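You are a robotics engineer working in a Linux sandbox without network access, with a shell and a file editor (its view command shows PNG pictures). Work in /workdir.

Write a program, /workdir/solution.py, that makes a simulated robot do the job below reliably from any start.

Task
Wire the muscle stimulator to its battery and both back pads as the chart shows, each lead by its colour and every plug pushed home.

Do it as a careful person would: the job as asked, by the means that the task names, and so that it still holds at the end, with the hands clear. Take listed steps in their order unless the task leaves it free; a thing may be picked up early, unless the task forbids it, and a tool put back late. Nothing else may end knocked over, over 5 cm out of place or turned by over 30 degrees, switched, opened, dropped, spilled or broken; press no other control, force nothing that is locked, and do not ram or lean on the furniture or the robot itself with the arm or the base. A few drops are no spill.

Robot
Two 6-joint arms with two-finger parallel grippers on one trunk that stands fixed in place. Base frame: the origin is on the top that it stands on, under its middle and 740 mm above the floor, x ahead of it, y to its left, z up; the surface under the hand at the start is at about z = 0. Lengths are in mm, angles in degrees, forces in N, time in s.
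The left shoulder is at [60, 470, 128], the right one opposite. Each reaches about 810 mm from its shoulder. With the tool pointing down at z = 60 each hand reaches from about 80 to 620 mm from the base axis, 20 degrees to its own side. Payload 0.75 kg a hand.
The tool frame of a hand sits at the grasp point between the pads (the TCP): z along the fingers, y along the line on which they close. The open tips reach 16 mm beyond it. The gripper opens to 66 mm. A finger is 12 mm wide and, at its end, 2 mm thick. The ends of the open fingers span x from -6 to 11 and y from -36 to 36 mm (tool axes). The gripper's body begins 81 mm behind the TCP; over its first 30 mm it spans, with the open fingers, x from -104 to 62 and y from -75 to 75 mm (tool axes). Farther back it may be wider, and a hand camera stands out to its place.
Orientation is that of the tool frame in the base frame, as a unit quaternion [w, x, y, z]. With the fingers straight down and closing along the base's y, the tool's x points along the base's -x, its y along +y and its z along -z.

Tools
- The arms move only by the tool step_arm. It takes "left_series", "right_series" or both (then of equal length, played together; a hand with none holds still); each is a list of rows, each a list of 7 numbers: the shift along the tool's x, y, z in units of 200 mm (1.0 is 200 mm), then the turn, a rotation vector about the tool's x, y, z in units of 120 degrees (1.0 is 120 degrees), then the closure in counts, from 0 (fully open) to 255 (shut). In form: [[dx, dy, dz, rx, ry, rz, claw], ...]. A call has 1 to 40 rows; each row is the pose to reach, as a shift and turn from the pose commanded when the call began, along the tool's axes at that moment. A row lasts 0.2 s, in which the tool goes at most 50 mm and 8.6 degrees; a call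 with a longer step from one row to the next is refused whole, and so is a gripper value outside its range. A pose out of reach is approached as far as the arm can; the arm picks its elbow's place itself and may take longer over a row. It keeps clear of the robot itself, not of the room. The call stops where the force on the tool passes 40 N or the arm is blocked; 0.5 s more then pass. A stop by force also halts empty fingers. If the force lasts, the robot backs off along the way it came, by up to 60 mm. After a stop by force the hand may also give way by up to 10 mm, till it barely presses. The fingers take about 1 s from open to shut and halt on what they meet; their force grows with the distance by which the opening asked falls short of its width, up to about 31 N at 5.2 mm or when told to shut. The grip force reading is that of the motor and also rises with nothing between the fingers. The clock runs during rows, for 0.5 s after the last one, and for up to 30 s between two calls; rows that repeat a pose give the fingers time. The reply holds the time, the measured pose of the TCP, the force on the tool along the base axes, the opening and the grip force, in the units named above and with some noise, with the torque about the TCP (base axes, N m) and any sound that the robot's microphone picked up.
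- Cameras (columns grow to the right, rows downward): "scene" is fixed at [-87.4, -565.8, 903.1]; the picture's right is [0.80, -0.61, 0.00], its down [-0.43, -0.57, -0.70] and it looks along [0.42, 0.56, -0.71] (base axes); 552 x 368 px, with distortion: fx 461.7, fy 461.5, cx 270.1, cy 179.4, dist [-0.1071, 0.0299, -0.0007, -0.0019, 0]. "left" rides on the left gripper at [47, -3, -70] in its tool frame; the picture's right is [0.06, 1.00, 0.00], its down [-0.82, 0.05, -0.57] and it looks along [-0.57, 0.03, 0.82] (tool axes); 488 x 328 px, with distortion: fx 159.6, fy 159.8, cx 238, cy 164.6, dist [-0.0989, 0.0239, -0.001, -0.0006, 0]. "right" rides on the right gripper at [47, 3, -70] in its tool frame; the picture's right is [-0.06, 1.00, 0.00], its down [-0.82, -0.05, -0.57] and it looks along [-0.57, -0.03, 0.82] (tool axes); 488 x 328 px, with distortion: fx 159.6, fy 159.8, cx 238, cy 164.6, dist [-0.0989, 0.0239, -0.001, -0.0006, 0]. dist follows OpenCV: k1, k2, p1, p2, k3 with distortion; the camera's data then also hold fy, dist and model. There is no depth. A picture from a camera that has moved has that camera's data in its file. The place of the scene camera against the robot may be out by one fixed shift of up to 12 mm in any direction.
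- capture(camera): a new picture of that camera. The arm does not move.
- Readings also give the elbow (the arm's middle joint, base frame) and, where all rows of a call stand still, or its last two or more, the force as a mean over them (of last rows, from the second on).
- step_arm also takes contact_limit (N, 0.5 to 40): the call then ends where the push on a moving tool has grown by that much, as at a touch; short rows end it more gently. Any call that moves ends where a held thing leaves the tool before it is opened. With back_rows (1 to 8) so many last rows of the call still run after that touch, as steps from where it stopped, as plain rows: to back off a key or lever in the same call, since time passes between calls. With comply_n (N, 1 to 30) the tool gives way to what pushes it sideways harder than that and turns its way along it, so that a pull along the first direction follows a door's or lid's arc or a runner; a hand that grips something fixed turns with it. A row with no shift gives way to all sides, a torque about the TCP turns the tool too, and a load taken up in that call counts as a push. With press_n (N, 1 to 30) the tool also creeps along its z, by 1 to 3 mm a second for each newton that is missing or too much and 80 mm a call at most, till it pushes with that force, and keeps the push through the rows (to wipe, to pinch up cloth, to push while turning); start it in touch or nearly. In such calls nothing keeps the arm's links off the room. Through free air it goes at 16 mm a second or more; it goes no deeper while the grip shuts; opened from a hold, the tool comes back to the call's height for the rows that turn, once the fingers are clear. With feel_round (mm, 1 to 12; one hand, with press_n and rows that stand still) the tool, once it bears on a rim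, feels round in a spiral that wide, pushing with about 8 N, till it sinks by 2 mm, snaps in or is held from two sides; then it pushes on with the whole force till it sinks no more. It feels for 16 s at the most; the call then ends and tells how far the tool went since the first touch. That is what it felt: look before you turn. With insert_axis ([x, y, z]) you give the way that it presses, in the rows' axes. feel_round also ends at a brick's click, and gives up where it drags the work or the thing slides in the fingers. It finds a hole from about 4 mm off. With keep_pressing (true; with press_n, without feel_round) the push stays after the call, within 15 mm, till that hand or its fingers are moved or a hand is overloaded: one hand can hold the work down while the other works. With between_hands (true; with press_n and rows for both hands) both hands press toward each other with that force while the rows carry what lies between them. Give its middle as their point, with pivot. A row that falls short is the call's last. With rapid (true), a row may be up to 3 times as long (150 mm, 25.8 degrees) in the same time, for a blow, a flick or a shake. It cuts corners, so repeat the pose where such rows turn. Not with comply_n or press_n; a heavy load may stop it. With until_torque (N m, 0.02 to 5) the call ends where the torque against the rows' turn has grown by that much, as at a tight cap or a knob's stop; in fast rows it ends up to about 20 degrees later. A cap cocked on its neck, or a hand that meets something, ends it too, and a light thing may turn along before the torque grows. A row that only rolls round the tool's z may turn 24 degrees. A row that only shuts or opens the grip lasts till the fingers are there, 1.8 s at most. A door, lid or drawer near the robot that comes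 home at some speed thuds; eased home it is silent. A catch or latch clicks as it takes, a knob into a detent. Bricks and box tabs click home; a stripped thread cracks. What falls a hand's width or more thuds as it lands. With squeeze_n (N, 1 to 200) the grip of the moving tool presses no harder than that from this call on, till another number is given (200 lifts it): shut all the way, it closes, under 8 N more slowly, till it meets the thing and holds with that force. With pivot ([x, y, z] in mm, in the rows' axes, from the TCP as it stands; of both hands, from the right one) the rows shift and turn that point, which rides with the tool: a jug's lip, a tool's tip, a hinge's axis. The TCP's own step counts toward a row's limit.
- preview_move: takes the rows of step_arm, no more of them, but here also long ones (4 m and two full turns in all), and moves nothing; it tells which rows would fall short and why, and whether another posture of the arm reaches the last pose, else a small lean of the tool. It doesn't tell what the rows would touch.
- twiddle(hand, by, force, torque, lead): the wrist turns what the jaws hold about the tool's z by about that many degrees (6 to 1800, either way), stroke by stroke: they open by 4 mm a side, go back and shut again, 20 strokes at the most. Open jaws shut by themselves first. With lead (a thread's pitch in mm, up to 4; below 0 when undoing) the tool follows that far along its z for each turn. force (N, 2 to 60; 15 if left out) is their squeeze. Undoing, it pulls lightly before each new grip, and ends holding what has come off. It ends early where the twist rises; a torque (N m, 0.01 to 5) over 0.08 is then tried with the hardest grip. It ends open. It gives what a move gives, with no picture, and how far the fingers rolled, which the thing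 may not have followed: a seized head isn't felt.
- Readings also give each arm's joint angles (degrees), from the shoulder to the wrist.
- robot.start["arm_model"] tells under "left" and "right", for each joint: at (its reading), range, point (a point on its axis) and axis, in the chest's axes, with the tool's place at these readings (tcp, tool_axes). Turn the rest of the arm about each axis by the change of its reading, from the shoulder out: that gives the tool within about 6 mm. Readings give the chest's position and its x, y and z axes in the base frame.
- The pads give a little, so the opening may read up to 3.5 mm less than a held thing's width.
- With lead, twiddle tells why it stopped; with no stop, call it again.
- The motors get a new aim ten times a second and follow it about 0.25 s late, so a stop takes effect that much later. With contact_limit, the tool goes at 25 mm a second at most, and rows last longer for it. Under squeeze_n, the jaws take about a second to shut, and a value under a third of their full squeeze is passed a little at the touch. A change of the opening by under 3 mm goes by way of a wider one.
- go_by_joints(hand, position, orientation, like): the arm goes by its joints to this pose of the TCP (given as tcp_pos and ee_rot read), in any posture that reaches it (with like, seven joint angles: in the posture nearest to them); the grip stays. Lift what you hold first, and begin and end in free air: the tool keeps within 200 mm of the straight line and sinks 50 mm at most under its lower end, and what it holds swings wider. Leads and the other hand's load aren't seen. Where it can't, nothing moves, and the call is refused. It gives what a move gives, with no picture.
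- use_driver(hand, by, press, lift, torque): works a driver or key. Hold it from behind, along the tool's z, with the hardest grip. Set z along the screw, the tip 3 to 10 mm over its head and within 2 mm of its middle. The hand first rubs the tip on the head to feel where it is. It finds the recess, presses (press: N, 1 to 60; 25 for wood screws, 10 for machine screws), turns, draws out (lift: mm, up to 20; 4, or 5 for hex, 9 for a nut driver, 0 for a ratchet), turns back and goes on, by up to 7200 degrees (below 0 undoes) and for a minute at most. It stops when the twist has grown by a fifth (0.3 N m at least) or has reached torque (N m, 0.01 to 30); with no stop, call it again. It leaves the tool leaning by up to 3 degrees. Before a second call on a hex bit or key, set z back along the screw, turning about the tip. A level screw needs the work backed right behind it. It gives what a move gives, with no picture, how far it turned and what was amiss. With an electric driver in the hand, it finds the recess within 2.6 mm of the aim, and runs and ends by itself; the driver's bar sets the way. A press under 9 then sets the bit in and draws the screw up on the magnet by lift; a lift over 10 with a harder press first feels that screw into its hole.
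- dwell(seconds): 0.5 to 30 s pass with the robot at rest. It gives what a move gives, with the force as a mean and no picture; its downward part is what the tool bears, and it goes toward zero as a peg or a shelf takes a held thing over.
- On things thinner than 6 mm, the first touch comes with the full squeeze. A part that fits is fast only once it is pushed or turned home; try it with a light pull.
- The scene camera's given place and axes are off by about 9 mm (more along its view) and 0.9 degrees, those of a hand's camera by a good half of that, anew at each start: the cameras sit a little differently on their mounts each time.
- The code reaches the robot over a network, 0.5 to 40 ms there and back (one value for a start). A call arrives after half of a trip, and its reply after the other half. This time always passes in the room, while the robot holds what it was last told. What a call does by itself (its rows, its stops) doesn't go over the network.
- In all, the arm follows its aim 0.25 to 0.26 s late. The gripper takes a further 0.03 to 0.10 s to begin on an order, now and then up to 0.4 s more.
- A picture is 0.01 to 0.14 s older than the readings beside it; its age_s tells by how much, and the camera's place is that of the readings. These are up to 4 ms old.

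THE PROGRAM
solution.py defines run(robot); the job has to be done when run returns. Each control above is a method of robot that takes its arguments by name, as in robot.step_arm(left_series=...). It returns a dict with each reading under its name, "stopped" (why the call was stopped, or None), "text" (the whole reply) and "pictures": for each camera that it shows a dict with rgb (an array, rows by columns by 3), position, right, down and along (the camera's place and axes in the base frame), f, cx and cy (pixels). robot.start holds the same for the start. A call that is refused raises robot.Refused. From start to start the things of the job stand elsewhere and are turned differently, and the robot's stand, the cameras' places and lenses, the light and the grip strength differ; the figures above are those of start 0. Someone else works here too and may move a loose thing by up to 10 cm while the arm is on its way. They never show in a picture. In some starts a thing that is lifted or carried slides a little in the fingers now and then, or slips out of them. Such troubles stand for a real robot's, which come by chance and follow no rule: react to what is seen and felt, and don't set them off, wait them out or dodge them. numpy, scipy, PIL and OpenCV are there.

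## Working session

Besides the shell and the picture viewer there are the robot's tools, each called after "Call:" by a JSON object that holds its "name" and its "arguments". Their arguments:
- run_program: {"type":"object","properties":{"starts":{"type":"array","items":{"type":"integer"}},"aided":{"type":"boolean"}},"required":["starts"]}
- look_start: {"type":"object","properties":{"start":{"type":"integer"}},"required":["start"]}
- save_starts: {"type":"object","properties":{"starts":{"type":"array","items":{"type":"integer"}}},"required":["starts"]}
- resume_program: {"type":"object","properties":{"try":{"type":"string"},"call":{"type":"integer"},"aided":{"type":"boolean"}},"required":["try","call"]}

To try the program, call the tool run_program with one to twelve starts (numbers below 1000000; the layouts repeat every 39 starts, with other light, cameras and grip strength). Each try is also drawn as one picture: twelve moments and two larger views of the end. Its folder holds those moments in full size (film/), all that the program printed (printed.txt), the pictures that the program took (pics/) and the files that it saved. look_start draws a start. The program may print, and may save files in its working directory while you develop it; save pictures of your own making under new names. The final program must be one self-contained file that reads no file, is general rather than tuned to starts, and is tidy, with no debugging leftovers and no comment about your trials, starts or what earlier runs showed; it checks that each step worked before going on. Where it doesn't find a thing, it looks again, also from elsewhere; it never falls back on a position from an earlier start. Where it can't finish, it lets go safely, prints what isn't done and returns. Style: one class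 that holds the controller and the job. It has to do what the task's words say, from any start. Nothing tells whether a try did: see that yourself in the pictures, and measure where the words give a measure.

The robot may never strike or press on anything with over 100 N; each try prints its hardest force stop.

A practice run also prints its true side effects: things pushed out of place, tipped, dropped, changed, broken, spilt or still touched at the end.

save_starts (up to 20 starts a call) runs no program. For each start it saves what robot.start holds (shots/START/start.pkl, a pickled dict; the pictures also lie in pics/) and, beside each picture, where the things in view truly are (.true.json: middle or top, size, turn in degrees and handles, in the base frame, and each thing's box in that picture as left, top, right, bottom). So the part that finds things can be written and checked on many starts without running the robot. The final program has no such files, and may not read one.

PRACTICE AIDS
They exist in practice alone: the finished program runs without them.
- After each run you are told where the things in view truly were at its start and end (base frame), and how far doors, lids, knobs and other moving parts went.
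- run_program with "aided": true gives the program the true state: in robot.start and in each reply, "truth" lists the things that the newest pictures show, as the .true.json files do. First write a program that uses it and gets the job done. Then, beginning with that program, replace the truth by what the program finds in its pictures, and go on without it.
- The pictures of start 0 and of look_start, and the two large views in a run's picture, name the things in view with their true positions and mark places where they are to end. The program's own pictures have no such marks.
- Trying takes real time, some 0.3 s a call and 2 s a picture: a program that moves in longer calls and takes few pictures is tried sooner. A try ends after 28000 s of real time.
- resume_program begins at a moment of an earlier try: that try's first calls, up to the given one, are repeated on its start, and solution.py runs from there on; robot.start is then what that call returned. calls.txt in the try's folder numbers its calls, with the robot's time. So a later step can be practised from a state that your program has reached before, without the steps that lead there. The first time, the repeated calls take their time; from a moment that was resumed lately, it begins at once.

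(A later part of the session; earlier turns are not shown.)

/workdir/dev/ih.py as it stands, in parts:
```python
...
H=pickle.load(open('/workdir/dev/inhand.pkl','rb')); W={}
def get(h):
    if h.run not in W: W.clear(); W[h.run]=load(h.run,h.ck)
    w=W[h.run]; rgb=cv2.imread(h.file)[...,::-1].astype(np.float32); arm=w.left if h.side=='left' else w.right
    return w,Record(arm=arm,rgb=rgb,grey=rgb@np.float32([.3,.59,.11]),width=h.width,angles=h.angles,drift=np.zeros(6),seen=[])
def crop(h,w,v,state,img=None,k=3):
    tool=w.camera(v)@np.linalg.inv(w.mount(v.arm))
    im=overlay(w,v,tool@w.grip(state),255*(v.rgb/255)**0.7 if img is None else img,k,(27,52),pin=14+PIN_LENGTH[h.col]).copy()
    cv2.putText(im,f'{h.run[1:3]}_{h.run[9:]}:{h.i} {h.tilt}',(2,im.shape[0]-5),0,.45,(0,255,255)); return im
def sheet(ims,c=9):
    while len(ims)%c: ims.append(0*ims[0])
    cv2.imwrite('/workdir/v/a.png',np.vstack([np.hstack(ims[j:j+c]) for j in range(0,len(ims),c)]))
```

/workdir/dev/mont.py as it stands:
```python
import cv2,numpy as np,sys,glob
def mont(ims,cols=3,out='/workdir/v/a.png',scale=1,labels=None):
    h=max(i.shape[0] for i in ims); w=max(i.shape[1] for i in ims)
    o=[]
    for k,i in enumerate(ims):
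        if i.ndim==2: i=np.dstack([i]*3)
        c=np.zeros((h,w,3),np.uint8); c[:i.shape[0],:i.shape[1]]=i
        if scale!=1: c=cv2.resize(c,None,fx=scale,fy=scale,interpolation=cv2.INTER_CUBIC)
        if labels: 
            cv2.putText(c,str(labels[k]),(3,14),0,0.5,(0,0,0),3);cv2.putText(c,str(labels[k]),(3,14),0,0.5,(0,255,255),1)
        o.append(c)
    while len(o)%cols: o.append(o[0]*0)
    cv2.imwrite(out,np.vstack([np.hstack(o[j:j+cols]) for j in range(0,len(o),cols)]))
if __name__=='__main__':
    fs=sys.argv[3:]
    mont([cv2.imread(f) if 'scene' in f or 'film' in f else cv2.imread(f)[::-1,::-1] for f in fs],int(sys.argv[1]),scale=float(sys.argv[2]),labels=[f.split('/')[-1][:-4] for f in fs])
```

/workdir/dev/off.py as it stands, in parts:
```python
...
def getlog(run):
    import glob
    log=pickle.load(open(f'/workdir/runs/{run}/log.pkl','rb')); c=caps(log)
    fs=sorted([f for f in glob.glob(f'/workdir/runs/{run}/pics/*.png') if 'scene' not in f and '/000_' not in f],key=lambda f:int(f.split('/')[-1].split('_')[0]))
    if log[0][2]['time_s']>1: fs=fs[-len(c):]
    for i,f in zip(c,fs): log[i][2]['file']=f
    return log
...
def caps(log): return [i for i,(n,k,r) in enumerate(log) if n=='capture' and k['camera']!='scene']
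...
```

```bash
cd /workdir; cat src/g_job.py; echo ------; cat dev/harness.py; echo -----; cat dev/x3.py dev/x4.py; echo ----; cat dev/ih.py dev/n.sh dev/ed.py dev/off.py dev/pic.py dev/tr.py
```

```text
    # ------------------------------------------------------------------ the job

    def read_chart(self, views):
        """The colour of the wire that the chart draws to each socket."""
        sums = np.zeros((len(SOCKETS), len(TINTS)))
        points = self.apply(self.face("chart"), [[(across, row, 0) for row in CHART_WIRE_ROWS]
                                                 for _, _, across in SOCKETS.values()])
        for view in views:
            self.read_tints(view)
            sums += np.transpose([self.flatten(view, view.shares[colour] * view.open, points).mean(1)
                                  for colour in TINTS])
        choice = linear_sum_assignment(np.repeat(sums, 2, axis=1), maximize=True)[1]
        return {socket: list(TINTS)[column // 2] for socket, column in zip(SOCKETS, choice)}

    def note_plugs(self, view, colours):
        """Updates the list of loose plugs from a picture, and gives those that it shows."""
        found = self.find_plugs(view, colours)
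        eye = self.camera(view)[:3, 3]
        for socket in self.filled:
            seated = self.seat(socket)[:3, 3]
            behind = eye + (seated - eye) * (TABLE + PLUG_RADIUS - eye[2]) / (seated[2] - eye[2])
            found = [plug for plug in found
                     if plug.colour != self.wiring[socket] or np.linalg.norm(plug.place - behind) > 30]
        for plug in found:
            same = [other for other in self.plugs
                    if other.colour == plug.colour and np.linalg.norm(other.place - plug.place) < 30]
            if all(self.merit(plug) > self.merit(other) - 0.1 or plug.range < 180 for other in same):
                self.plugs = [other for other in self.plugs if not any(other is twin for twin in same)] + [plug]
        return found

    @staticmethod
    def merit(plug):
        return plug.score - plug.range / 1500

    def empty_sockets(self, colour):
        return [socket for socket in SOCKETS if self.wiring[socket] == colour and socket not in self.filled]

    def loose_plugs(self, colour):
        """The likeliest sightings of a lead's loose plugs, from left to right."""
        plugs = sorted((plug for plug in self.plugs if plug.colour == colour), key=self.merit, reverse=True)
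        return sorted(plugs[:len(self.empty_sockets(colour))], key=lambda plug: -plug.place[1])

    def scan(self, colours):
        """Looks over the table with both hands until the loose plugs of these colours are seen well."""
        for arm in self.arms:
            arm.opening = FULL_OPENING
            self.park(arm)
        self.scans += 1
        shift = np.array([0, 25, -15, 20, 0]) * (self.scans % 3 - 1)
        for pair in zip(SCAN_STATIONS + shift, np.roll(SCAN_STATIONS, 3, axis=0) + shift):
            for view in self.look_from([pair]):
                self.note_plugs(view, [colour for colour in TINTS if self.empty_sockets(colour)])
            if all(sum(plug.score > 0.7 for plug in self.loose_plugs(colour)) == len(self.empty_sockets(colour))
                   for colour in colours):
                return

    def refresh_devices(self, view, owner):
        """Updates the devices' places from a picture. True if this one was seen well."""
        for wide in (False, True):
            if wide:
                sightings = [place for name, place in self.search_devices(view) if name == owner]
                view.seen = [(mark, pixel) for mark, pixel in view.seen if mark.owner == owner]
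                if not sightings:
                    return False
            before, place = self.places[owner].copy(), self.places[owner]
            for reach, spread in ((0 if wide else 8, 2), (4, 0.5), (3, 0.15)):
                if reach:
                    self.match_marks(view, reach, [owner, "chart"])
                self.adjust([view], [(place, before, [40, 40, 0.2] if wide else [5, 5, 0.05])], spread)
            errors = self.mark_errors(view) if view.seen else []
            if sum(mark.owner == owner and np.linalg.norm(error) < 0.6
                   for (mark, _), error in zip(view.seen, errors)) >= 2:
                return True
            place[:] = before
        return False

    def look_at(self, arm, socket, back, aside, height, pitch):
        """A picture of a socket from before it."""
        mouth = self.socket_place(socket)[0]
        for nearer in range(0, 300, 20):
            across = aside + arm.sign * nearer
            goal = self.pose([mouth[0] - back, mouth[1] + across, height],
                             self.attitude(-np.arctan2(across, back + 60) / DEG, pitch))
            if self.reaches(arm, goal):
                break
        self.go(arm, goal)
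        return self.look(arm)

    def find_device(self, arm, socket):
        """Measures the place of a socket's device anew."""
        owner = SOCKETS[socket][0]
        for back, aside, height in ((110, 0, 130), (170, 50, 170), (200, -60, 170)):
            if self.refresh_devices(self.look_at(arm, socket, back, aside, height, 45), owner):
                return
        raise self.Setback(f"the {owner} is not to be seen")

    def plug_gap(self, view, socket):
        """How far the plug in a socket stands out of its home, or None if none is seen there."""
        self.read_tints(view)
        seat = self.seat(socket)
        state, score = self.fit_outline(view, self.wiring[socket], lambda state: seat @ self.plug_pose(state),
                                        [[-gap, 0, 0, 0, 0] for gap in (0, 4, 8)], [4, 1.5, 0.1, DEG, 0.2 * DEG])
        return -state[0] if score > 0.3 and abs(state[1]) < 4 and abs(state[0]) < 15 else None

    def inspect(self, arm, socket):
        """Looks at a filled socket, from a second side if need be; gives its plug's gap or None."""
        arm.opening = FULL_OPENING
        for back, aside, height, pitch in ((50, 0, 125, 25), (70, 30 * arm.sign, 130, 35), (30, -25, 125, 15)):
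            view = self.look_at(arm, socket, back, aside, height, pitch)
            if self.refresh_devices(view, SOCKETS[socket][0]):
                gap = self.plug_gap(view, socket)
                if gap is not None:
                    return gap
        return None

    def make_sure(self, arm, socket):
        """Checks that a plug is home, and pushes it on while it is not."""
        for _ in range(3):
            gap, roll = self.inspect(arm, socket), self.roll_for(arm, socket)
            if gap is None:
                self.filled.discard(socket)
                raise self.Setback(f"no {self.wiring[socket]} plug is seen in socket {socket}")
            if gap < (4.5 if self.snapped else 1.5) or roll is None:
                break
            arm.opening = GRIP_OPENING
            goal = self.seat(socket, gap, roll) @ np.linalg.inv(self.usual_grip())
            self.go(arm, self.shifted(goal, -45 * goal[:3, 2]))
            self.push_again(arm, socket, roll, gap)
            self.leave_plug(arm)
        else:
            raise self.Setback(f"the plug in socket {socket} is not home")
        self.home.add(socket)

    def servers(self, socket):
        """The arms that can plug into a socket, the nearer one first."""
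        across = self.socket_place(socket)[0][1]
        return [arm for arm in sorted(self.arms, key=lambda arm: -arm.sign * across)
                if self.roll_for(arm, socket) is not None]

    def next_plug(self, colour):
        """Does one step for a lead: a plug goes into its socket, or to where it can be taken for that."""
        sockets = self.empty_sockets(colour)
        if len(self.loose_plugs(colour)) < len(sockets):
            self.scan([colour])
        plugs = self.loose_plugs(colour)
        if not plugs:
            raise self.Setback(f"no loose {colour} plug is to be seen")
        if len(plugs) < len(sockets):
            sockets.sort(key=lambda socket: abs(self.socket_place(socket)[0][1] - plugs[0].place[1]))
        # The end goes first that leaves the lead slacker, so that it does not drag the other.
        plug, socket, _ = min(zip(plugs, sockets, plugs[::-1]),
                              key=lambda ends: np.linalg.norm(self.socket_place(ends[1])[0] - ends[2].place))
        servers = self.servers(socket)
        way = self.choose_grasp(servers, plug, [0])
        if way:
            self.take(plug, way)
            self.plug_in(way.arm, socket)
            self.make_sure(way.arm, socket)
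            return
        way = self.choose_grasp(self.arms, plug, [0, 180])
        if not way or not servers:
            raise self.Setback(f"the {colour} plug or socket {socket} is out of reach")
        self.take(plug, way)
        self.lay_near(way.arm, 200 * way.arm.sign if any(way.arm is arm for arm in servers) else -45 * way.arm.sign)

    def free_hands(self):
        """After a setback: lays down what is held, and lifts the hands."""
        for arm in self.arms:
            if arm.held and self.width(arm) > 3:
                try:
                    self.lay_near(arm, arm.sign * np.clip(arm.sign * self.tool(arm)[1, 3], 60, 250))
                except self.Setback:
                    self.rise(arm)
                    spot = [self.places["chart"][0] - CHART_SETBACK - 150, 150 * arm.sign]
                    self.move(arm, self.pose([*spot, TRAVEL_HEIGHT], self.attitude()), step=25)
                    self.move(arm, self.pose([*spot, TABLE + 30], self.attitude()), step=12, free=False)
            if arm.held:
                self.let_go(arm)
            self.rise(arm)

    def attempt(self, step, *arguments):
        try:
            step(*arguments)
        except self.Setback as setback:
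            print(f"Setback: {setback}.")
            self.free_hands()

    def work(self):
        views = self.survey()
        self.wiring = self.read_chart(views)
        for view in views:
            self.note_plugs(view, TINTS)
        self.scan(TINTS)
        # Leads that lie near the devices go first, so that no finished lead hangs over them.
        order = sorted(TINTS, key=lambda colour: -np.mean([plug.place[0] for plug in self.loose_plugs(colour)] or [0]))
        for _ in range(3):
            for colour in order:
                for _ in range(8):
                    if self.empty_sockets(colour):
                        self.attempt(self.next_plug, colour)
            for socket in SOCKETS:
                if socket in self.filled:
                    self.snapped = socket in self.home
                    self.home.discard(socket)
                    self.attempt(self.make_sure, self.servers(socket)[0], socket)
            if len(self.home) == len(SOCKETS):
                break
        for arm in self.arms:
            self.park(arm)
        missing = [f"{self.wiring[socket]} in {socket}" for socket in SOCKETS if socket not in self.home]
        print("Not done: " + ", ".join(missing) if missing else "All ten plugs are home.")
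------


import pickle, time, traceback, os
class Logged:
    def __init__(s, robot):
        s.r = robot; s.start = robot.start; s.Refused = robot.Refused; s.log = [('start', {}, robot.start)]; s.notes = open('notes.txt', 'w'); s.t0 = time.time()
    def __getattr__(s, name):
        def call(**k):
            r = getattr(s.r, name)(**k)
            s.log.append((name, k, {a: b for a, b in r.items() if a not in ('pictures', 'text')}))
            extra = [l for l in r['text'].split('\n') if not l.startswith(('time_s', 'left', 'right', 'chest', 'taken', 'stops so far'))]
            if extra or r.get('stopped'): s.note(name, 'SAYS', str(extra)[:130])
            return r
        return call
    def note(s, *a):
        with np.printoptions(precision=2, suppress=True, linewidth=200):
            print('[%d %ds]' % (len(s.log) - 1, time.time() - s.t0), *[round(float(x), 2) if isinstance(x, (float, np.floating)) else x for x in a], file=s.notes, flush=True)
def checkpoint(w, tag=''):
    n = len(w.robot.log) - 1
    pickle.dump({k: v for k, v in w.__dict__.items() if k not in ('robot', 'marks')}, open('ck_%s.pkl' % (tag or n), 'wb')); w.robot.note('checkpoint', tag, n)
def restore(robot, path):
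    w = Traced.__new__(Traced); w.__dict__.update(pickle.load(open(path, 'rb'))); w.robot = robot; w.marks = w.make_marks()
    return w
def P(p): return p and '%s(%.0f,%.0f h%.0f s%.2f)' % (p.colour, *p.place[:2], p.heading / DEG, p.score)
class Traced(Wiring):
    def N(s, *a): s.robot.note(*a)
    def next_plug(s, colour):
        checkpoint(s); pickle.dump(s.robot.log, open('log.pkl', 'wb'))
        s.N('== NEXT', colour, s.empty_sockets(colour), [P(p) for p in s.loose_plugs(colour)]); return super().next_plug(colour)
    def attempt(s, step, *a):
        def wrapped(*a):
            try: step(*a)
            except s.Setback as e:
                s.N('SETBACK', e); s.count = getattr(s, 'count', 0) + (0.3 if 'moved' in str(e) or 'not where' in str(e) else 1)
                if s.count > LIMIT or os.path.exists('/workdir/STOP'): raise RuntimeError('too many')
                raise
        if os.path.exists('/workdir/STOP'): raise RuntimeError('stop')
        return super().attempt(wrapped, *a)
    def calibrate(s, views):
        r = super().calibrate(views); s.N('calibrate', r, {o[:5]: (p / [1, 1, DEG]).round(1).tolist() for o, p in s.places.items()}); return r
    def read_chart(s, views):
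        r = super().read_chart(views); s.N('chart', ' '.join(k + v[:3] for k, v in r.items())); return r
    def note_plugs(s, view, colours):
        r = super().note_plugs(view, colours)
        if r or len(colours) == 1: s.N('  saw', *map(P, r))
        return r
    def take(s, plug, way):
        s.N('take', P(plug), way.arm.side, way.flip, way.pitch, way.roll); return super().take(plug, way)
    def set_opening(s, arm, o):
        r = super().set_opening(arm, o)
        if o == 0: s.N('  closed', s.width(arm), s.reading[arm.side + '_gripper_force'], s.tool(arm)[:3, 3], s.reading[arm.side + '_ft_force'])
        return r
    def fit_outline(s, *a):
        r = super().fit_outline(*a); s.last_fit = r; return r
    def check_grip(s, view):
        old = view.arm.held.state; s.last_fit = (old, -1)
        try: return super().check_grip(view)
        finally: s.N('  grip', old / [1, 1, 1, DEG, DEG], '->', s.last_fit[0] / [1, 1, 1, DEG, DEG], s.last_fit[1], view.width)
    def follow_socket(s, arm, socket):
        a = s.within(s.tool(arm), s.socket_place(socket)[0]); r = super().follow_socket(arm, socket)
        s.N('  follow', r, s.within(s.tool(arm), s.socket_place(socket)[0]) - a); return r
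    def settle(s, arm, goal, point, *a):
        n = len(s.robot.log); super().settle(arm, goal, point, *a)
        s.N('  settle', len(s.robot.log) - n, s.within(goal, s.apply(s.tool(arm), point)) - point)
    def push(s, arm, socket, roll, *a):
        s.N('push', socket, arm.side, roll, 'slack', s.slack(socket), *a); s.frame0 = s.seat(socket, -HALF_BARREL); s.top = 0
        r = super().push(arm, socket, roll, *a); s.N('PUSHED', socket, r, s.snapped, 'top', s.top); return r
    def exert(s, arm, goal, point, force):
        r = super().exert(arm, goal, point, force); p = np.linalg.inv(s.frame0) @ s.tool(arm) @ s.grip(arm.held.state); p[:3, 3] = s.within(s.frame0, s.tip(arm)); s.top = max(s.top, np.linalg.norm(force))
        t = [(np.int32(t['centre']).tolist(), t['tilt']) for t in s.reading.get('truth', []) if t['name'] == arm.held.colour + ' plug' and np.linalg.norm(t['centre'] - point) < 45]
        s.N('    f %.1f' % np.linalg.norm(force), p[:3, 3].round(1), (p[1:3, 0] / DEG).round(1), np.int32(s.reading[arm.side + '_ft_force']), *t); return r
    def refresh_devices(s, view, owner):
        a = s.places[owner].copy(); r = super().refresh_devices(view, owner)
        s.N('  refresh', owner, r, (s.places[owner] - a) / [1, 1, DEG], sum(m.owner == owner for m, _ in view.seen)); return r
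    def plug_gap(s, view, socket):
        r = super().plug_gap(view, socket); s.N('GAP', socket, r, s.last_fit[0][:2], s.last_fit[1]); return r
    def lay(s, arm, place, heading):
        s.N('lay', arm.side, place[:2]); return super().lay(arm, place, heading)
LIMIT = 6
def run(robot):
    L = Logged(robot)
    try: experiment(L)
    except Exception: L.note(traceback.format_exc()); print(traceback.format_exc()[-600:])
    finally: pickle.dump(L.log, open('log.pkl', 'wb'))
-----
def experiment(L):
    Traced(L).work()
def experiment(L):
    w = restore(L, '/workdir/runs/011_start21/ck_203.pkl'); a = w.right
    g = w.pose([380, -40, 60], w.attitude(0, 15)); w.go(a, g)
    for d in ([8, 0, 0], [3, 0, 0], [0, -2, 0], [0, 0, 2], [2, 0, 0]):
        g = w.shifted(g, d); w.move(a, g, step=12); out = [w.within(g, w.apply(w.tool(a), [-27, 0, 19])) - [-27, 0, 19]]
        for k in range(11):
            time.sleep(0.05)
            T = w.told_camera(L.capture(camera='right')['pictures']['right']) @ np.linalg.inv(a.told_mount)
            T = w.forward(a, w.inverse(a, T, w.read_angles(a)) + a.offset + a.drift)
            out.append(w.within(g, w.apply(T, [-27, 0, 19])) - [-27, 0, 19])
        t = w.reading['time_s']; w.send([(a, [a.command])]); out.append(w.within(g, w.apply(w.tool(a), [-27, 0, 19])) - [-27, 0, 19])
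        with np.printoptions(linewidth=200, suppress=True): print(d, w.reading['time_s'] - t - 0.7); print(np.array(out).T.round(1))
----
from off import *
H=pickle.load(open('/workdir/dev/inhand.pkl','rb')); W={}
def get(h):
    if h.run not in W: W.clear(); W[h.run]=load(h.run,h.ck)
    w=W[h.run]; rgb=cv2.imread(h.file)[...,::-1].astype(np.float32); arm=w.left if h.side=='left' else w.right
    return w,Record(arm=arm,rgb=rgb,grey=rgb@np.float32([.3,.59,.11]),width=h.width,angles=h.angles,drift=np.zeros(6),seen=[])
def crop(h,w,v,state,img=None,k=3):
    tool=w.camera(v)@np.linalg.inv(w.mount(v.arm))
    im=overlay(w,v,tool@w.grip(state),255*(v.rgb/255)**0.7 if img is None else img,k,(27,52),pin=14+PIN_LENGTH[h.col]).copy()
    cv2.putText(im,f'{h.run[1:3]}_{h.run[9:]}:{h.i} {h.tilt}',(2,im.shape[0]-5),0,.45,(0,255,255)); return im
def sheet(ims,c=9):
    while len(ims)%c: ims.append(0*ims[0])
    cv2.imwrite('/workdir/v/a.png',np.vstack([np.hstack(ims[j:j+c]) for j in range(0,len(ims),c)]))
#!/bin/bash
# n.sh run from to [pattern to drop]
awk -v a=$2 -v b=$3 '{k=substr($1,2)+0} /^\[/&&k>=a&&k<=b' /workdir/runs/$1/notes.txt | grep -v -E "checkpoint|every row is in reach|${4:-xxxx}" | sed -E 's/ [0-9]+s\]//; s/^\[//; s/  +/ /g' | cut -c1-${W:-130}
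import glob
class F:
    def __init__(s,k): s.p=k if '/' in k else glob.glob('/workdir/src/%s_*.py'%k)[0]; s.s=open(s.p).read()
    def r(s,a,b):
        if a not in s.s: print('!!! NOT FOUND in',s.p,':',a[:70])
        s.s=s.s.replace(a,b); open(s.p,'w').write(s.s); return s
    def cut(s,a,b,new):
        i=s.s.index(a); j=s.s.index(b,i) if b else len(s.s); s.s=s.s[:i]+new+s.s[j:]; open(s.p,'w').write(s.s); return s
import sys,pickle,importlib; sys.path.insert(0,'/workdir/dev')
from sol import *
from mont import mont
np.set_printoptions(precision=2,suppress=True,linewidth=200)
class Fake: pass
def load(run,ck):
    w=Wiring.__new__(Wiring); w.__dict__.update(pickle.load(open(f'/workdir/runs/{run}/ck_{ck}.pkl','rb'))); w.marks=w.make_marks(); w.robot=Fake()
    w.robot.note=print
    return w
def getlog(run):
    import glob
    log=pickle.load(open(f'/workdir/runs/{run}/log.pkl','rb')); c=caps(log)
    fs=sorted([f for f in glob.glob(f'/workdir/runs/{run}/pics/*.png') if 'scene' not in f and '/000_' not in f],key=lambda f:int(f.split('/')[-1].split('_')[0]))
    if log[0][2]['time_s']>1: fs=fs[-len(c):]
    for i,f in zip(c,fs): log[i][2]['file']=f
    return log
def getview(w,log,i):
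    n,k,r=log[i]; a=w.left if k['camera']=='left' else w.right
    w.reading=[x for _,_,x in log[:i] if 'left_tcp_pos' in x][-1]
    w.robot.capture=lambda camera:r if 'pictures' in r else {'pictures':{camera:{'rgb':cv2.imread(r['file'])[...,::-1]}}}
    v=Wiring.look(w,a); v.truth=r.get('truth'); v.i=i; return v
def caps(log): return [i for i,(n,k,r) in enumerate(log) if n=='capture' and k['camera']!='scene']
def u8(x): return np.clip(x,0,255).astype(np.uint8)
def overlay(w,v,pose,img,k=6,half=(40,52),col=(0,0,255),pin=28):
    c=np.int32(w.pixels(v,pose[:3,3])); lo=np.maximum(c-half,0); hi=lo+2*np.array(half)
    im=cv2.resize(u8(img)[lo[1]:hi[1],lo[0]:hi[0]],None,fx=k,fy=k,interpolation=cv2.INTER_CUBIC)
    im=np.dstack([im]*3) if im.ndim==2 else im[...,::-1].copy()
    to=lambda p:np.int32((w.pixels(v,w.apply(pose,p))-lo+.5)*k)
    for part in PLUG_PARTS: cv2.polylines(im,[cv2.convexHull(to(part))],True,col)
    cv2.circle(im,to([pin,0,0]).tolist(),3,col)
    return im[::-1,::-1]
# pic.py cols scale run:call ...
from off import *
logs={}; ims=[]; cols=int(sys.argv[1]); k=float(sys.argv[2])
for a in sys.argv[3:]:
    if ':' in a: run,a=a.split(':')
    if run not in logs: logs[run]=getlog(run)
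    i=max(c for c in caps(logs[run]) if c<=int(a))
    im=cv2.resize(cv2.imread(logs[run][i][2]['file'])[::-1,::-1],None,fx=k,fy=k,interpolation=cv2.INTER_CUBIC)
    cv2.putText(im,f'{run}:{i}',(3,14),0,0.5,(0,255,255)); ims.append(im)
while len(ims)%cols: ims.append(0*ims[0])
cv2.imwrite('/workdir/v/a.png',np.vstack([np.hstack(ims[j:j+cols]) for j in range(0,len(ims),cols)]))
# tr.py run colour from to : truth trace
from off import *
run,col,a,b=sys.argv[1:5]; log=getlog(run)
for i in range(int(a),int(b)+1):
    n,k,r=log[i]
    if n!='step_arm': continue
    s='left' if 'left_series' in k else 'right'
    print(i,s,len(k[s+'_series']),np.int32(r[s+'_tcp_pos']),r[s+'_gripper_width'],*[(np.int32(t['centre']).tolist(),int(t['yaw']),t['tilt']) for t in r.get('truth',[]) if t['name']==col+' plug'])
```

View /workdir/runs/013_start2/film.png

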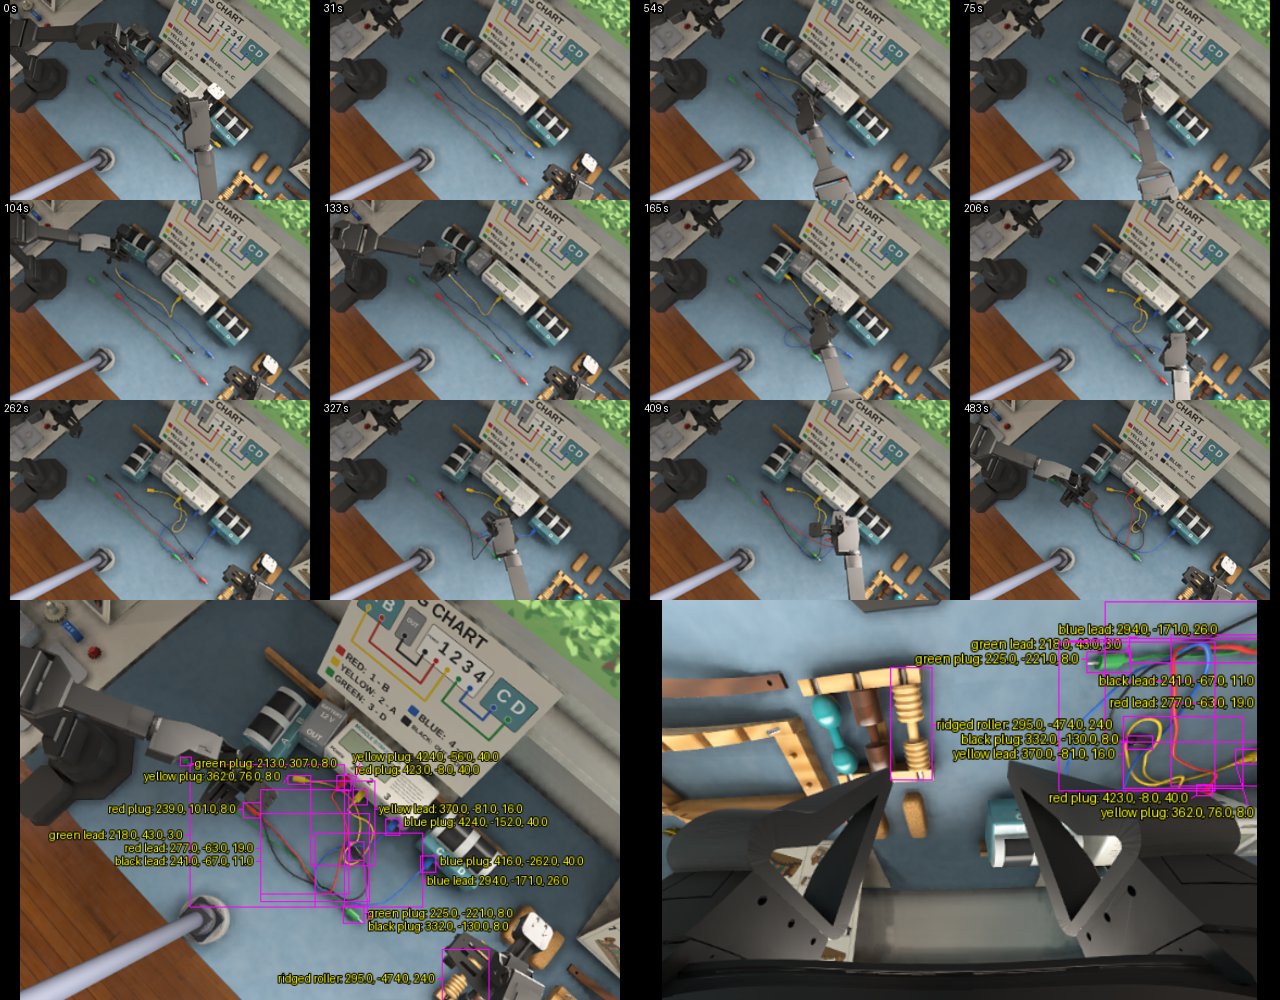

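```bash
cd /workdir/dev; ./n.sh 013_start2 0 262 "  f |settle|follow|saw|refresh|grip" | head -90
```

```text
20 calibrate True {'stimu': [440.6, -58.3, -0.1], 'left ': [430.2, 250.7, 10.1], 'batte': [440.9, 125.7, -0.7], 'right': [423.4, -
20 chart Ayel Bred OUTbla POWERbla 1red 2yel 3gre 4blu Cblu Dgre
26 == NEXT yellow ['A', '2'] ['yellow(376,206 h90 s0.91)', 'yellow(393,-316 h-86 s0.94)']
26 take yellow(393,-316 h-86 s0.94) right 0 15 16
36 closed 14.3 31.8 [ 389.74 -311.7 23.58] [1.3, 0.1, 3.8]
49 push 2 right 0 slack 0.79 [0. 0. 0.] 4.5
62 step_arm SAYS ['heard: snap']
63 PUSHED 2 True True top 3.36
67 GAP 2 0.25 [-0.25 -0.24] 0.79
67 == NEXT yellow ['A'] ['yellow(376,206 h90 s0.91)']
67 take yellow(376,206 h90 s0.91) left 0 15 0
70 SETBACK the yellow plug has moved
71 == NEXT yellow ['A'] ['yellow(358,228 h107 s0.93)']
71 take yellow(358,228 h107 s0.93) left 0 15 0
78 closed 14.0 32.3 [358.83 226.12 21.71] [0.7, -1.6, 4.0]
92 push A left 0 slack 16.24 [0. 0. 0.] 2.5
102 step_arm SAYS ['heard: snap']
103 PUSHED A True True top 3.4
109 GAP A 0.57 [-0.57 0.63] 0.81
109 == NEXT blue ['4', 'C'] ['blue(337,205 h89 s0.95)', 'blue(337,-317 h-90 s0.84)']
109 take blue(337,205 h89 s0.95) left 0 15 0
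116 closed 14.3 32.0 [334.4 200.48 22.31] [0.9, -2.0, 5.1]
120 lay left [322. -12.44]
126 == NEXT blue ['4', 'C'] ['blue(333,-13 h-23 s0.72)', 'blue(337,-317 h-90 s0.84)']
126 take blue(333,-13 h-23 s0.72) right 0 15 0
136 closed 14.3 31.9 [328.24 -9.69 19.78] [1.9, 3.6, 2.4]
145 step_arm SAYS ['heard: pop']
161 push 4 right 0 slack 1.04 [0. 0. 0.] 4.5
176 step_arm SAYS ['heard: snap']
177 PUSHED 4 True True top 7.47
181 GAP 4 2.15 [-2.15 -0.46] 0.96
181 == NEXT blue ['C'] ['blue(337,-317 h-90 s0.84)']
181 take blue(337,-317 h-90 s0.84) right 0 15 0
189 closed 14.3 32.0 [ 332.89 -315.46 20.84] [-2.7, -1.8, 1.6]
200 push C right 0 slack 16.39 [0. 0. 0.] 2.5
217 step_arm SAYS ['heard: snap']
218 PUSHED C True True top 5.19
222 GAP C 2.0 [-2. -0.75] 0.86
222 == NEXT black ['OUT', 'POWER'] ['black(300,205 h84 s0.86)', 'black(292,-247 h-92 s0.79)']
222 take black(292,-247 h-92 s0.79) right 0 15 0
230 closed 1.8 31.6 [ 303.19 -244.08 25.2 ] [6.7, 0.5, 4.7]
232 SETBACK the black plug is not in the fingers
235 == NEXT black ['OUT', 'POWER'] ['black(282,272 h92 s0.88)', 'black(300,205 h84 s0.86)']
236 take black(282,272 h92 s0.88) left 0 15 0
240 SETBACK the black plug has moved
241 == NEXT black ['OUT', 'POWER'] ['black(282,257 h96 s0.87)', 'black(300,205 h84 s0.86)']
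241 take black(282,257 h96 s0.87) left 0 15 0
250 closed 14.0 32.2 [282.27 254.37 22.38] [0.6, -3.7, 6.7]
253 step_arm SAYS ['stopped in row 18 (left hand): the force on the tool passed its limit at 41 N (the readings are from after the
253 SETBACK the left hand was stopped on its way
```

```bash
cd /workdir/dev; ./n.sh 013_start2 109 150 "  f |settle" | head -50; python3 - <<'E'
from off import *
log=getlog('013_start2'); print([c for c in caps(log) if 110<c<260])
E
python3 pic.py 3 1 013_start2:119 126 130 133 138 141 144 147 150
```

```text
109 refresh left pad True [0.57 1.05 0.29] 2
109 GAP A 0.57 [-0.57 0.63] 0.81
109 == NEXT blue ['4', 'C'] ['blue(337,205 h89 s0.95)', 'blue(337,-317 h-90 s0.84)']
109 take blue(337,205 h89 s0.95) left 0 15 0
111 saw blue(334,204 h97 s0.63)
113 saw blue(334,202 h96 s0.54)
116 closed 14.3 32.0 [334.4 200.48 22.31] [0.9, -2.0, 5.1]
118 grip [ -1. 0. -12.64 0. -15. ] -> [ 0.95 -0.09 -12.64 0. -15. ] 0.69 14.3
120 grip [ 0.95 -0.09 -12.64 0. -15. ] -> [ -9.56 -0.17 -12.64 0.01 -15. ] 0.35 14.3
120 lay left [322. -12.44]
126 saw blue(333,-13 h-23 s0.72)
126 == NEXT blue ['4', 'C'] ['blue(333,-13 h-23 s0.72)', 'blue(337,-317 h-90 s0.84)']
126 take blue(333,-13 h-23 s0.72) right 0 15 0
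129 saw blue(333,-12 h-23 s0.74)
131 saw blue(332,-11 h-23 s0.68)
136 closed 14.3 31.9 [328.24 -9.69 19.78] [1.9, 3.6, 2.4]
138 grip [ 1.85 0. -10.77 0. -15. ] -> [ 6.4 -0.36 -10.77 0. -15. ] 0.7 14.3
145 step_arm SAYS ['heard: pop']
146 grip [ 6.4 -0.36 -10.77 0. -15. ] -> [ 7.88 -0.47 -10.77 0. -15. ] 0.65 14.3
146 follow True [-0.18 1.07 -0.92]
[111, 113, 118, 120, 126, 129, 131, 138, 146, 152, 155, 181, 184, 186, 191, 194, 197, 199, 222, 224, 226, 232, 235, 240, 243, 245, 252, 257]
```

View /workdir/v/a.png

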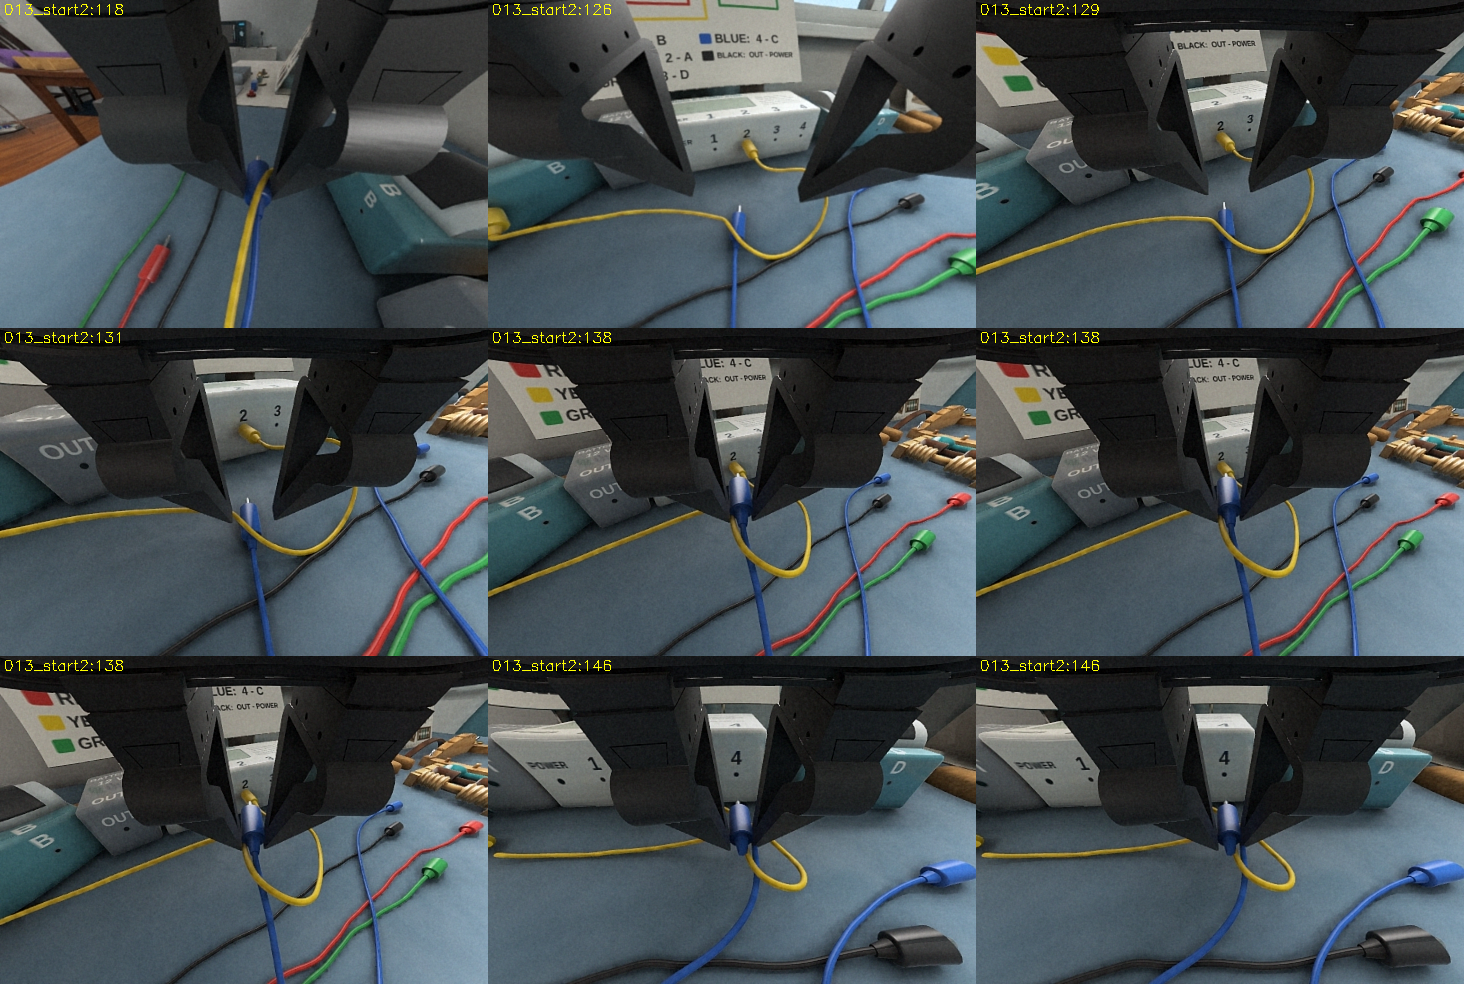

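```bash
cd /workdir/dev; W=220 ./n.sh 013_start2 222 262 "  f " | head -50; python3 pic.py 3 1 013_start2:111 224 226 232 245 252; python3 - <<'E'
from off import *
log=getlog('013_start2')
for i in range(250,257):
    n,k,r=log[i]
    print(i,n,{a:len(b) if isinstance(b,list) else b for a,b in k.items()},r.get('left_tcp_pos'),r.get('left_ft_force'),r.get('left_joint angles'),r.get('stopped'))
E
```

```text
222 refresh right pad True [ 0.62 -1.54 -1.35] 2
222 GAP C 2.0 [-2. -0.75] 0.86
222 == NEXT black ['OUT', 'POWER'] ['black(300,205 h84 s0.86)', 'black(292,-247 h-92 s0.79)']
222 take black(292,-247 h-92 s0.79) right 0 15 0
224 saw black(295,-245 h-87 s0.57)
225 settle 1 [-0.43 0.93 0.4 ]
226 saw black(295,-243 h-86 s0.56)
228 settle 2 [ 0.03 0.45 -0.21]
230 closed 1.8 31.6 [ 303.19 -244.08 25.2 ] [6.7, 0.5, 4.7]
232 grip [ -4.63 0. -14.61 0. -15. ] -> [ -4.63 0. -14.61 0. -15. ] -1 1.4
232 SETBACK the black plug is not in the fingers
235 saw black(279,-263 h-94 s0.60)
235 == NEXT black ['OUT', 'POWER'] ['black(282,272 h92 s0.88)', 'black(300,205 h84 s0.86)']
236 take black(282,272 h92 s0.88) left 0 15 0
240 saw black(282,257 h96 s0.87)
240 SETBACK the black plug has moved
241 == NEXT black ['OUT', 'POWER'] ['black(282,257 h96 s0.87)', 'black(300,205 h84 s0.86)']
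241 take black(282,257 h96 s0.87) left 0 15 0
243 saw black(282,257 h96 s0.91)
244 settle 1 [0.74 0.5 1.42]
245 saw black(281,256 h96 s0.93)
248 settle 3 [ 1.03 -0.6 0.55]
250 closed 14.0 32.2 [282.27 254.37 22.38] [0.6, -3.7, 6.7]
252 grip [ -1.56 0. -12.51 0. -15. ] -> [ -0.33 0.02 -12.51 -0. -15. ] 0.44 14.0
253 step_arm SAYS ['stopped in row 18 (left hand): the force on the tool passed its limit at 41 N (the readings are from after the stop); the comman
253 SETBACK the left hand was stopped on its way
257 grip [ -0.33 0.02 -12.51 -0. -15. ] -> [ 0.96 -0.04 -12.51 0. -15. ] 0.28 14.3
250 step_arm {'left_series': 2} [282.4, 260.1, 22.4] [0.6, -3.7, 6.7] [50.9, 12.3, 0.0, 118.4, -12.9, 63.5, 155.0] None
251 step_arm {'left_series': 7} [284.1, 241.2, 112.9] [-0.2, -0.3, -4.3] [52.8, 5.9, 0.0, 107.2, -11.7, 81.3, 153.4] None
252 capture {'camera': 'left'} None None None None
253 step_arm {'left_series': 18} [371.4, 122.8, 89.1] [-0.9, 3.0, -1.9] [54.5, 18.3, 0.0, 94.4, -17.9, 57.8, 62.9] stopped in row 18 (left hand): the force on the tool passed its limit at 41 N (the readings are from after the stop); the commanded pose is now the measured one
254 step_arm {'left_series': 4} [366.8, 122.0, 115.8] [-0.2, 1.0, -6.2] [55.1, 15.8, 0.0, 92.8, -17.5, 61.4, 62.4] None
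255 go_by_joints {'hand': 'left', 'position': 3, 'orientation': 4, 'like': 7} [366.9, 122.0, 116.1] [1.4, 0.0, -1.3] [55.2, 15.8, 0.0, 92.7, -17.6, 61.4, 62.4] None
256 step_arm {'left_series': 6} [307.3, 176.0, 166.6] [5.4, -8.9, 1.4] [54.9, 3.6, 0.0, 98.1, -10.0, 75.4, 58.7] None
```

View /workdir/v/a.png

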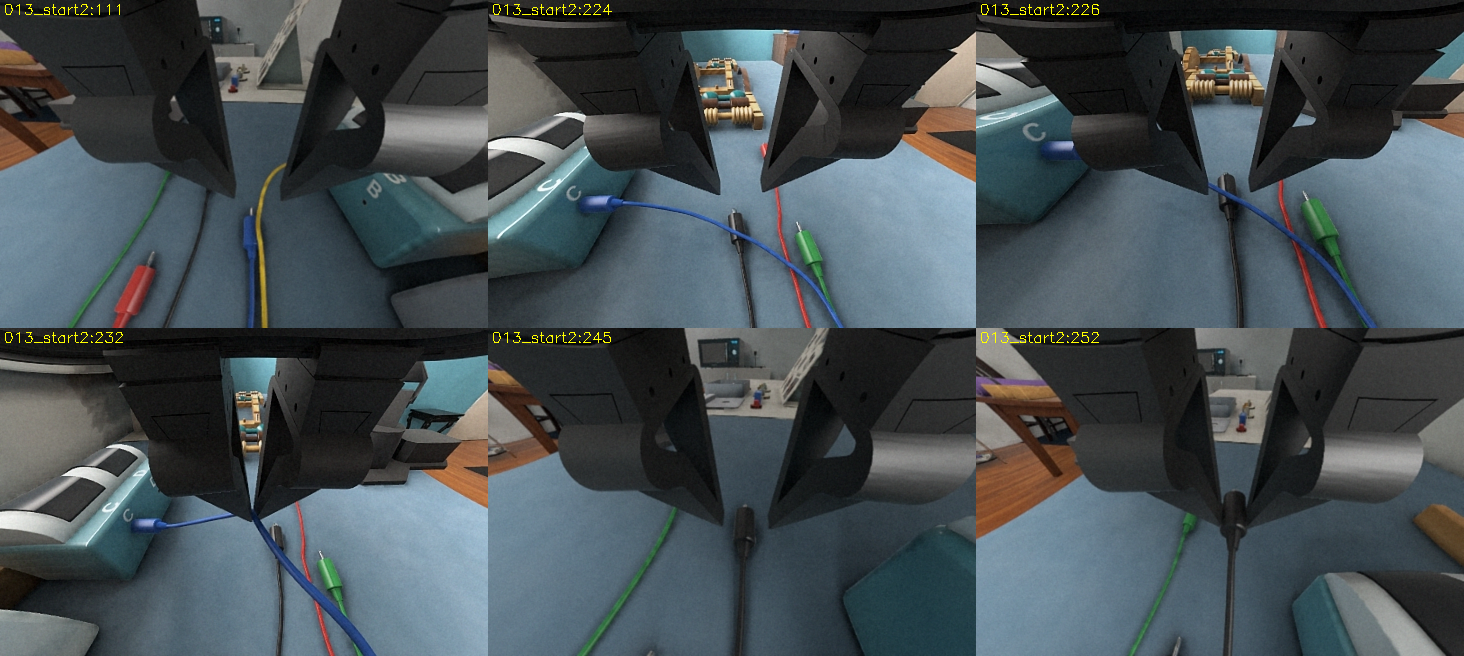

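```bash
cd /workdir/dev; cat t41.py; python3 - <<'E'
from ih import *
print(len(H), vars(H[0]).keys())
ims=[]
for h in H[::7][:36]:
    w,v=get(h); ims.append(crop(h,w,v,h.state) if hasattr(h,'state') else None)
sheet(ims)
E
```

```text
# collect in-hand views with truth into a pickle
from t31 import *
import os
out=pickle.load(open('/workdir/dev/inhand.pkl','rb')) if os.path.exists('/workdir/dev/inhand.pkl') else []
for run in sys.argv[1:]:
    out=[o for o in out if o.run!=run]
    log=getlog(run); cks=sorted(int(f.split('_')[-1][:-4]) for f in glob.glob(f'/workdir/runs/{run}/ck_*.pkl')); w=load(run,cks[0])
    for l in open(f'/workdir/runs/{run}/notes.txt'):
        m=re.match(r'\[(\d+) ',l)
        if not m: continue
        i=int(m[1])
        if '] take' in l: col=l.split()[3].split('(')[0]; st=None; pushed=False; first=i
        if '] push' in l: pushed=True
        if '  grip' in l:
            if st is None: st=np.array(l.split('[')[2].split(']')[0].split(),float)*[1,1,1,DEG,DEG]-[0,0,1.7*run.startswith('011'),0,0]
            v=getview(w,log,i); T=w.tool(v.arm)
            t=[t for t in v.truth or [] if t['name']==col+' plug' and np.linalg.norm(t['centre']-T[:3,3])<40]
            out.append(Record(run=run,ck=cks[0],i=i,col=col,state=st,pushed=pushed,take=first,side=v.arm.side,file=log[i][2]['file'],width=v.width,angles=v.angles,
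                tilt=t[0]['tilt'] if t else None,at=w.within(T@w.pose(0,w.attitude()),np.array(t[0]['centre'])+[0,0,3.5]) if t else None))
pickle.dump(out,open('/workdir/dev/inhand.pkl','wb')); print(len(out))
253 dict_keys(['run', 'ck', 'i', 'col', 'state', 'pushed', 'take', 'side', 'file', 'width', 'angles', 'tilt', 'at'])
```

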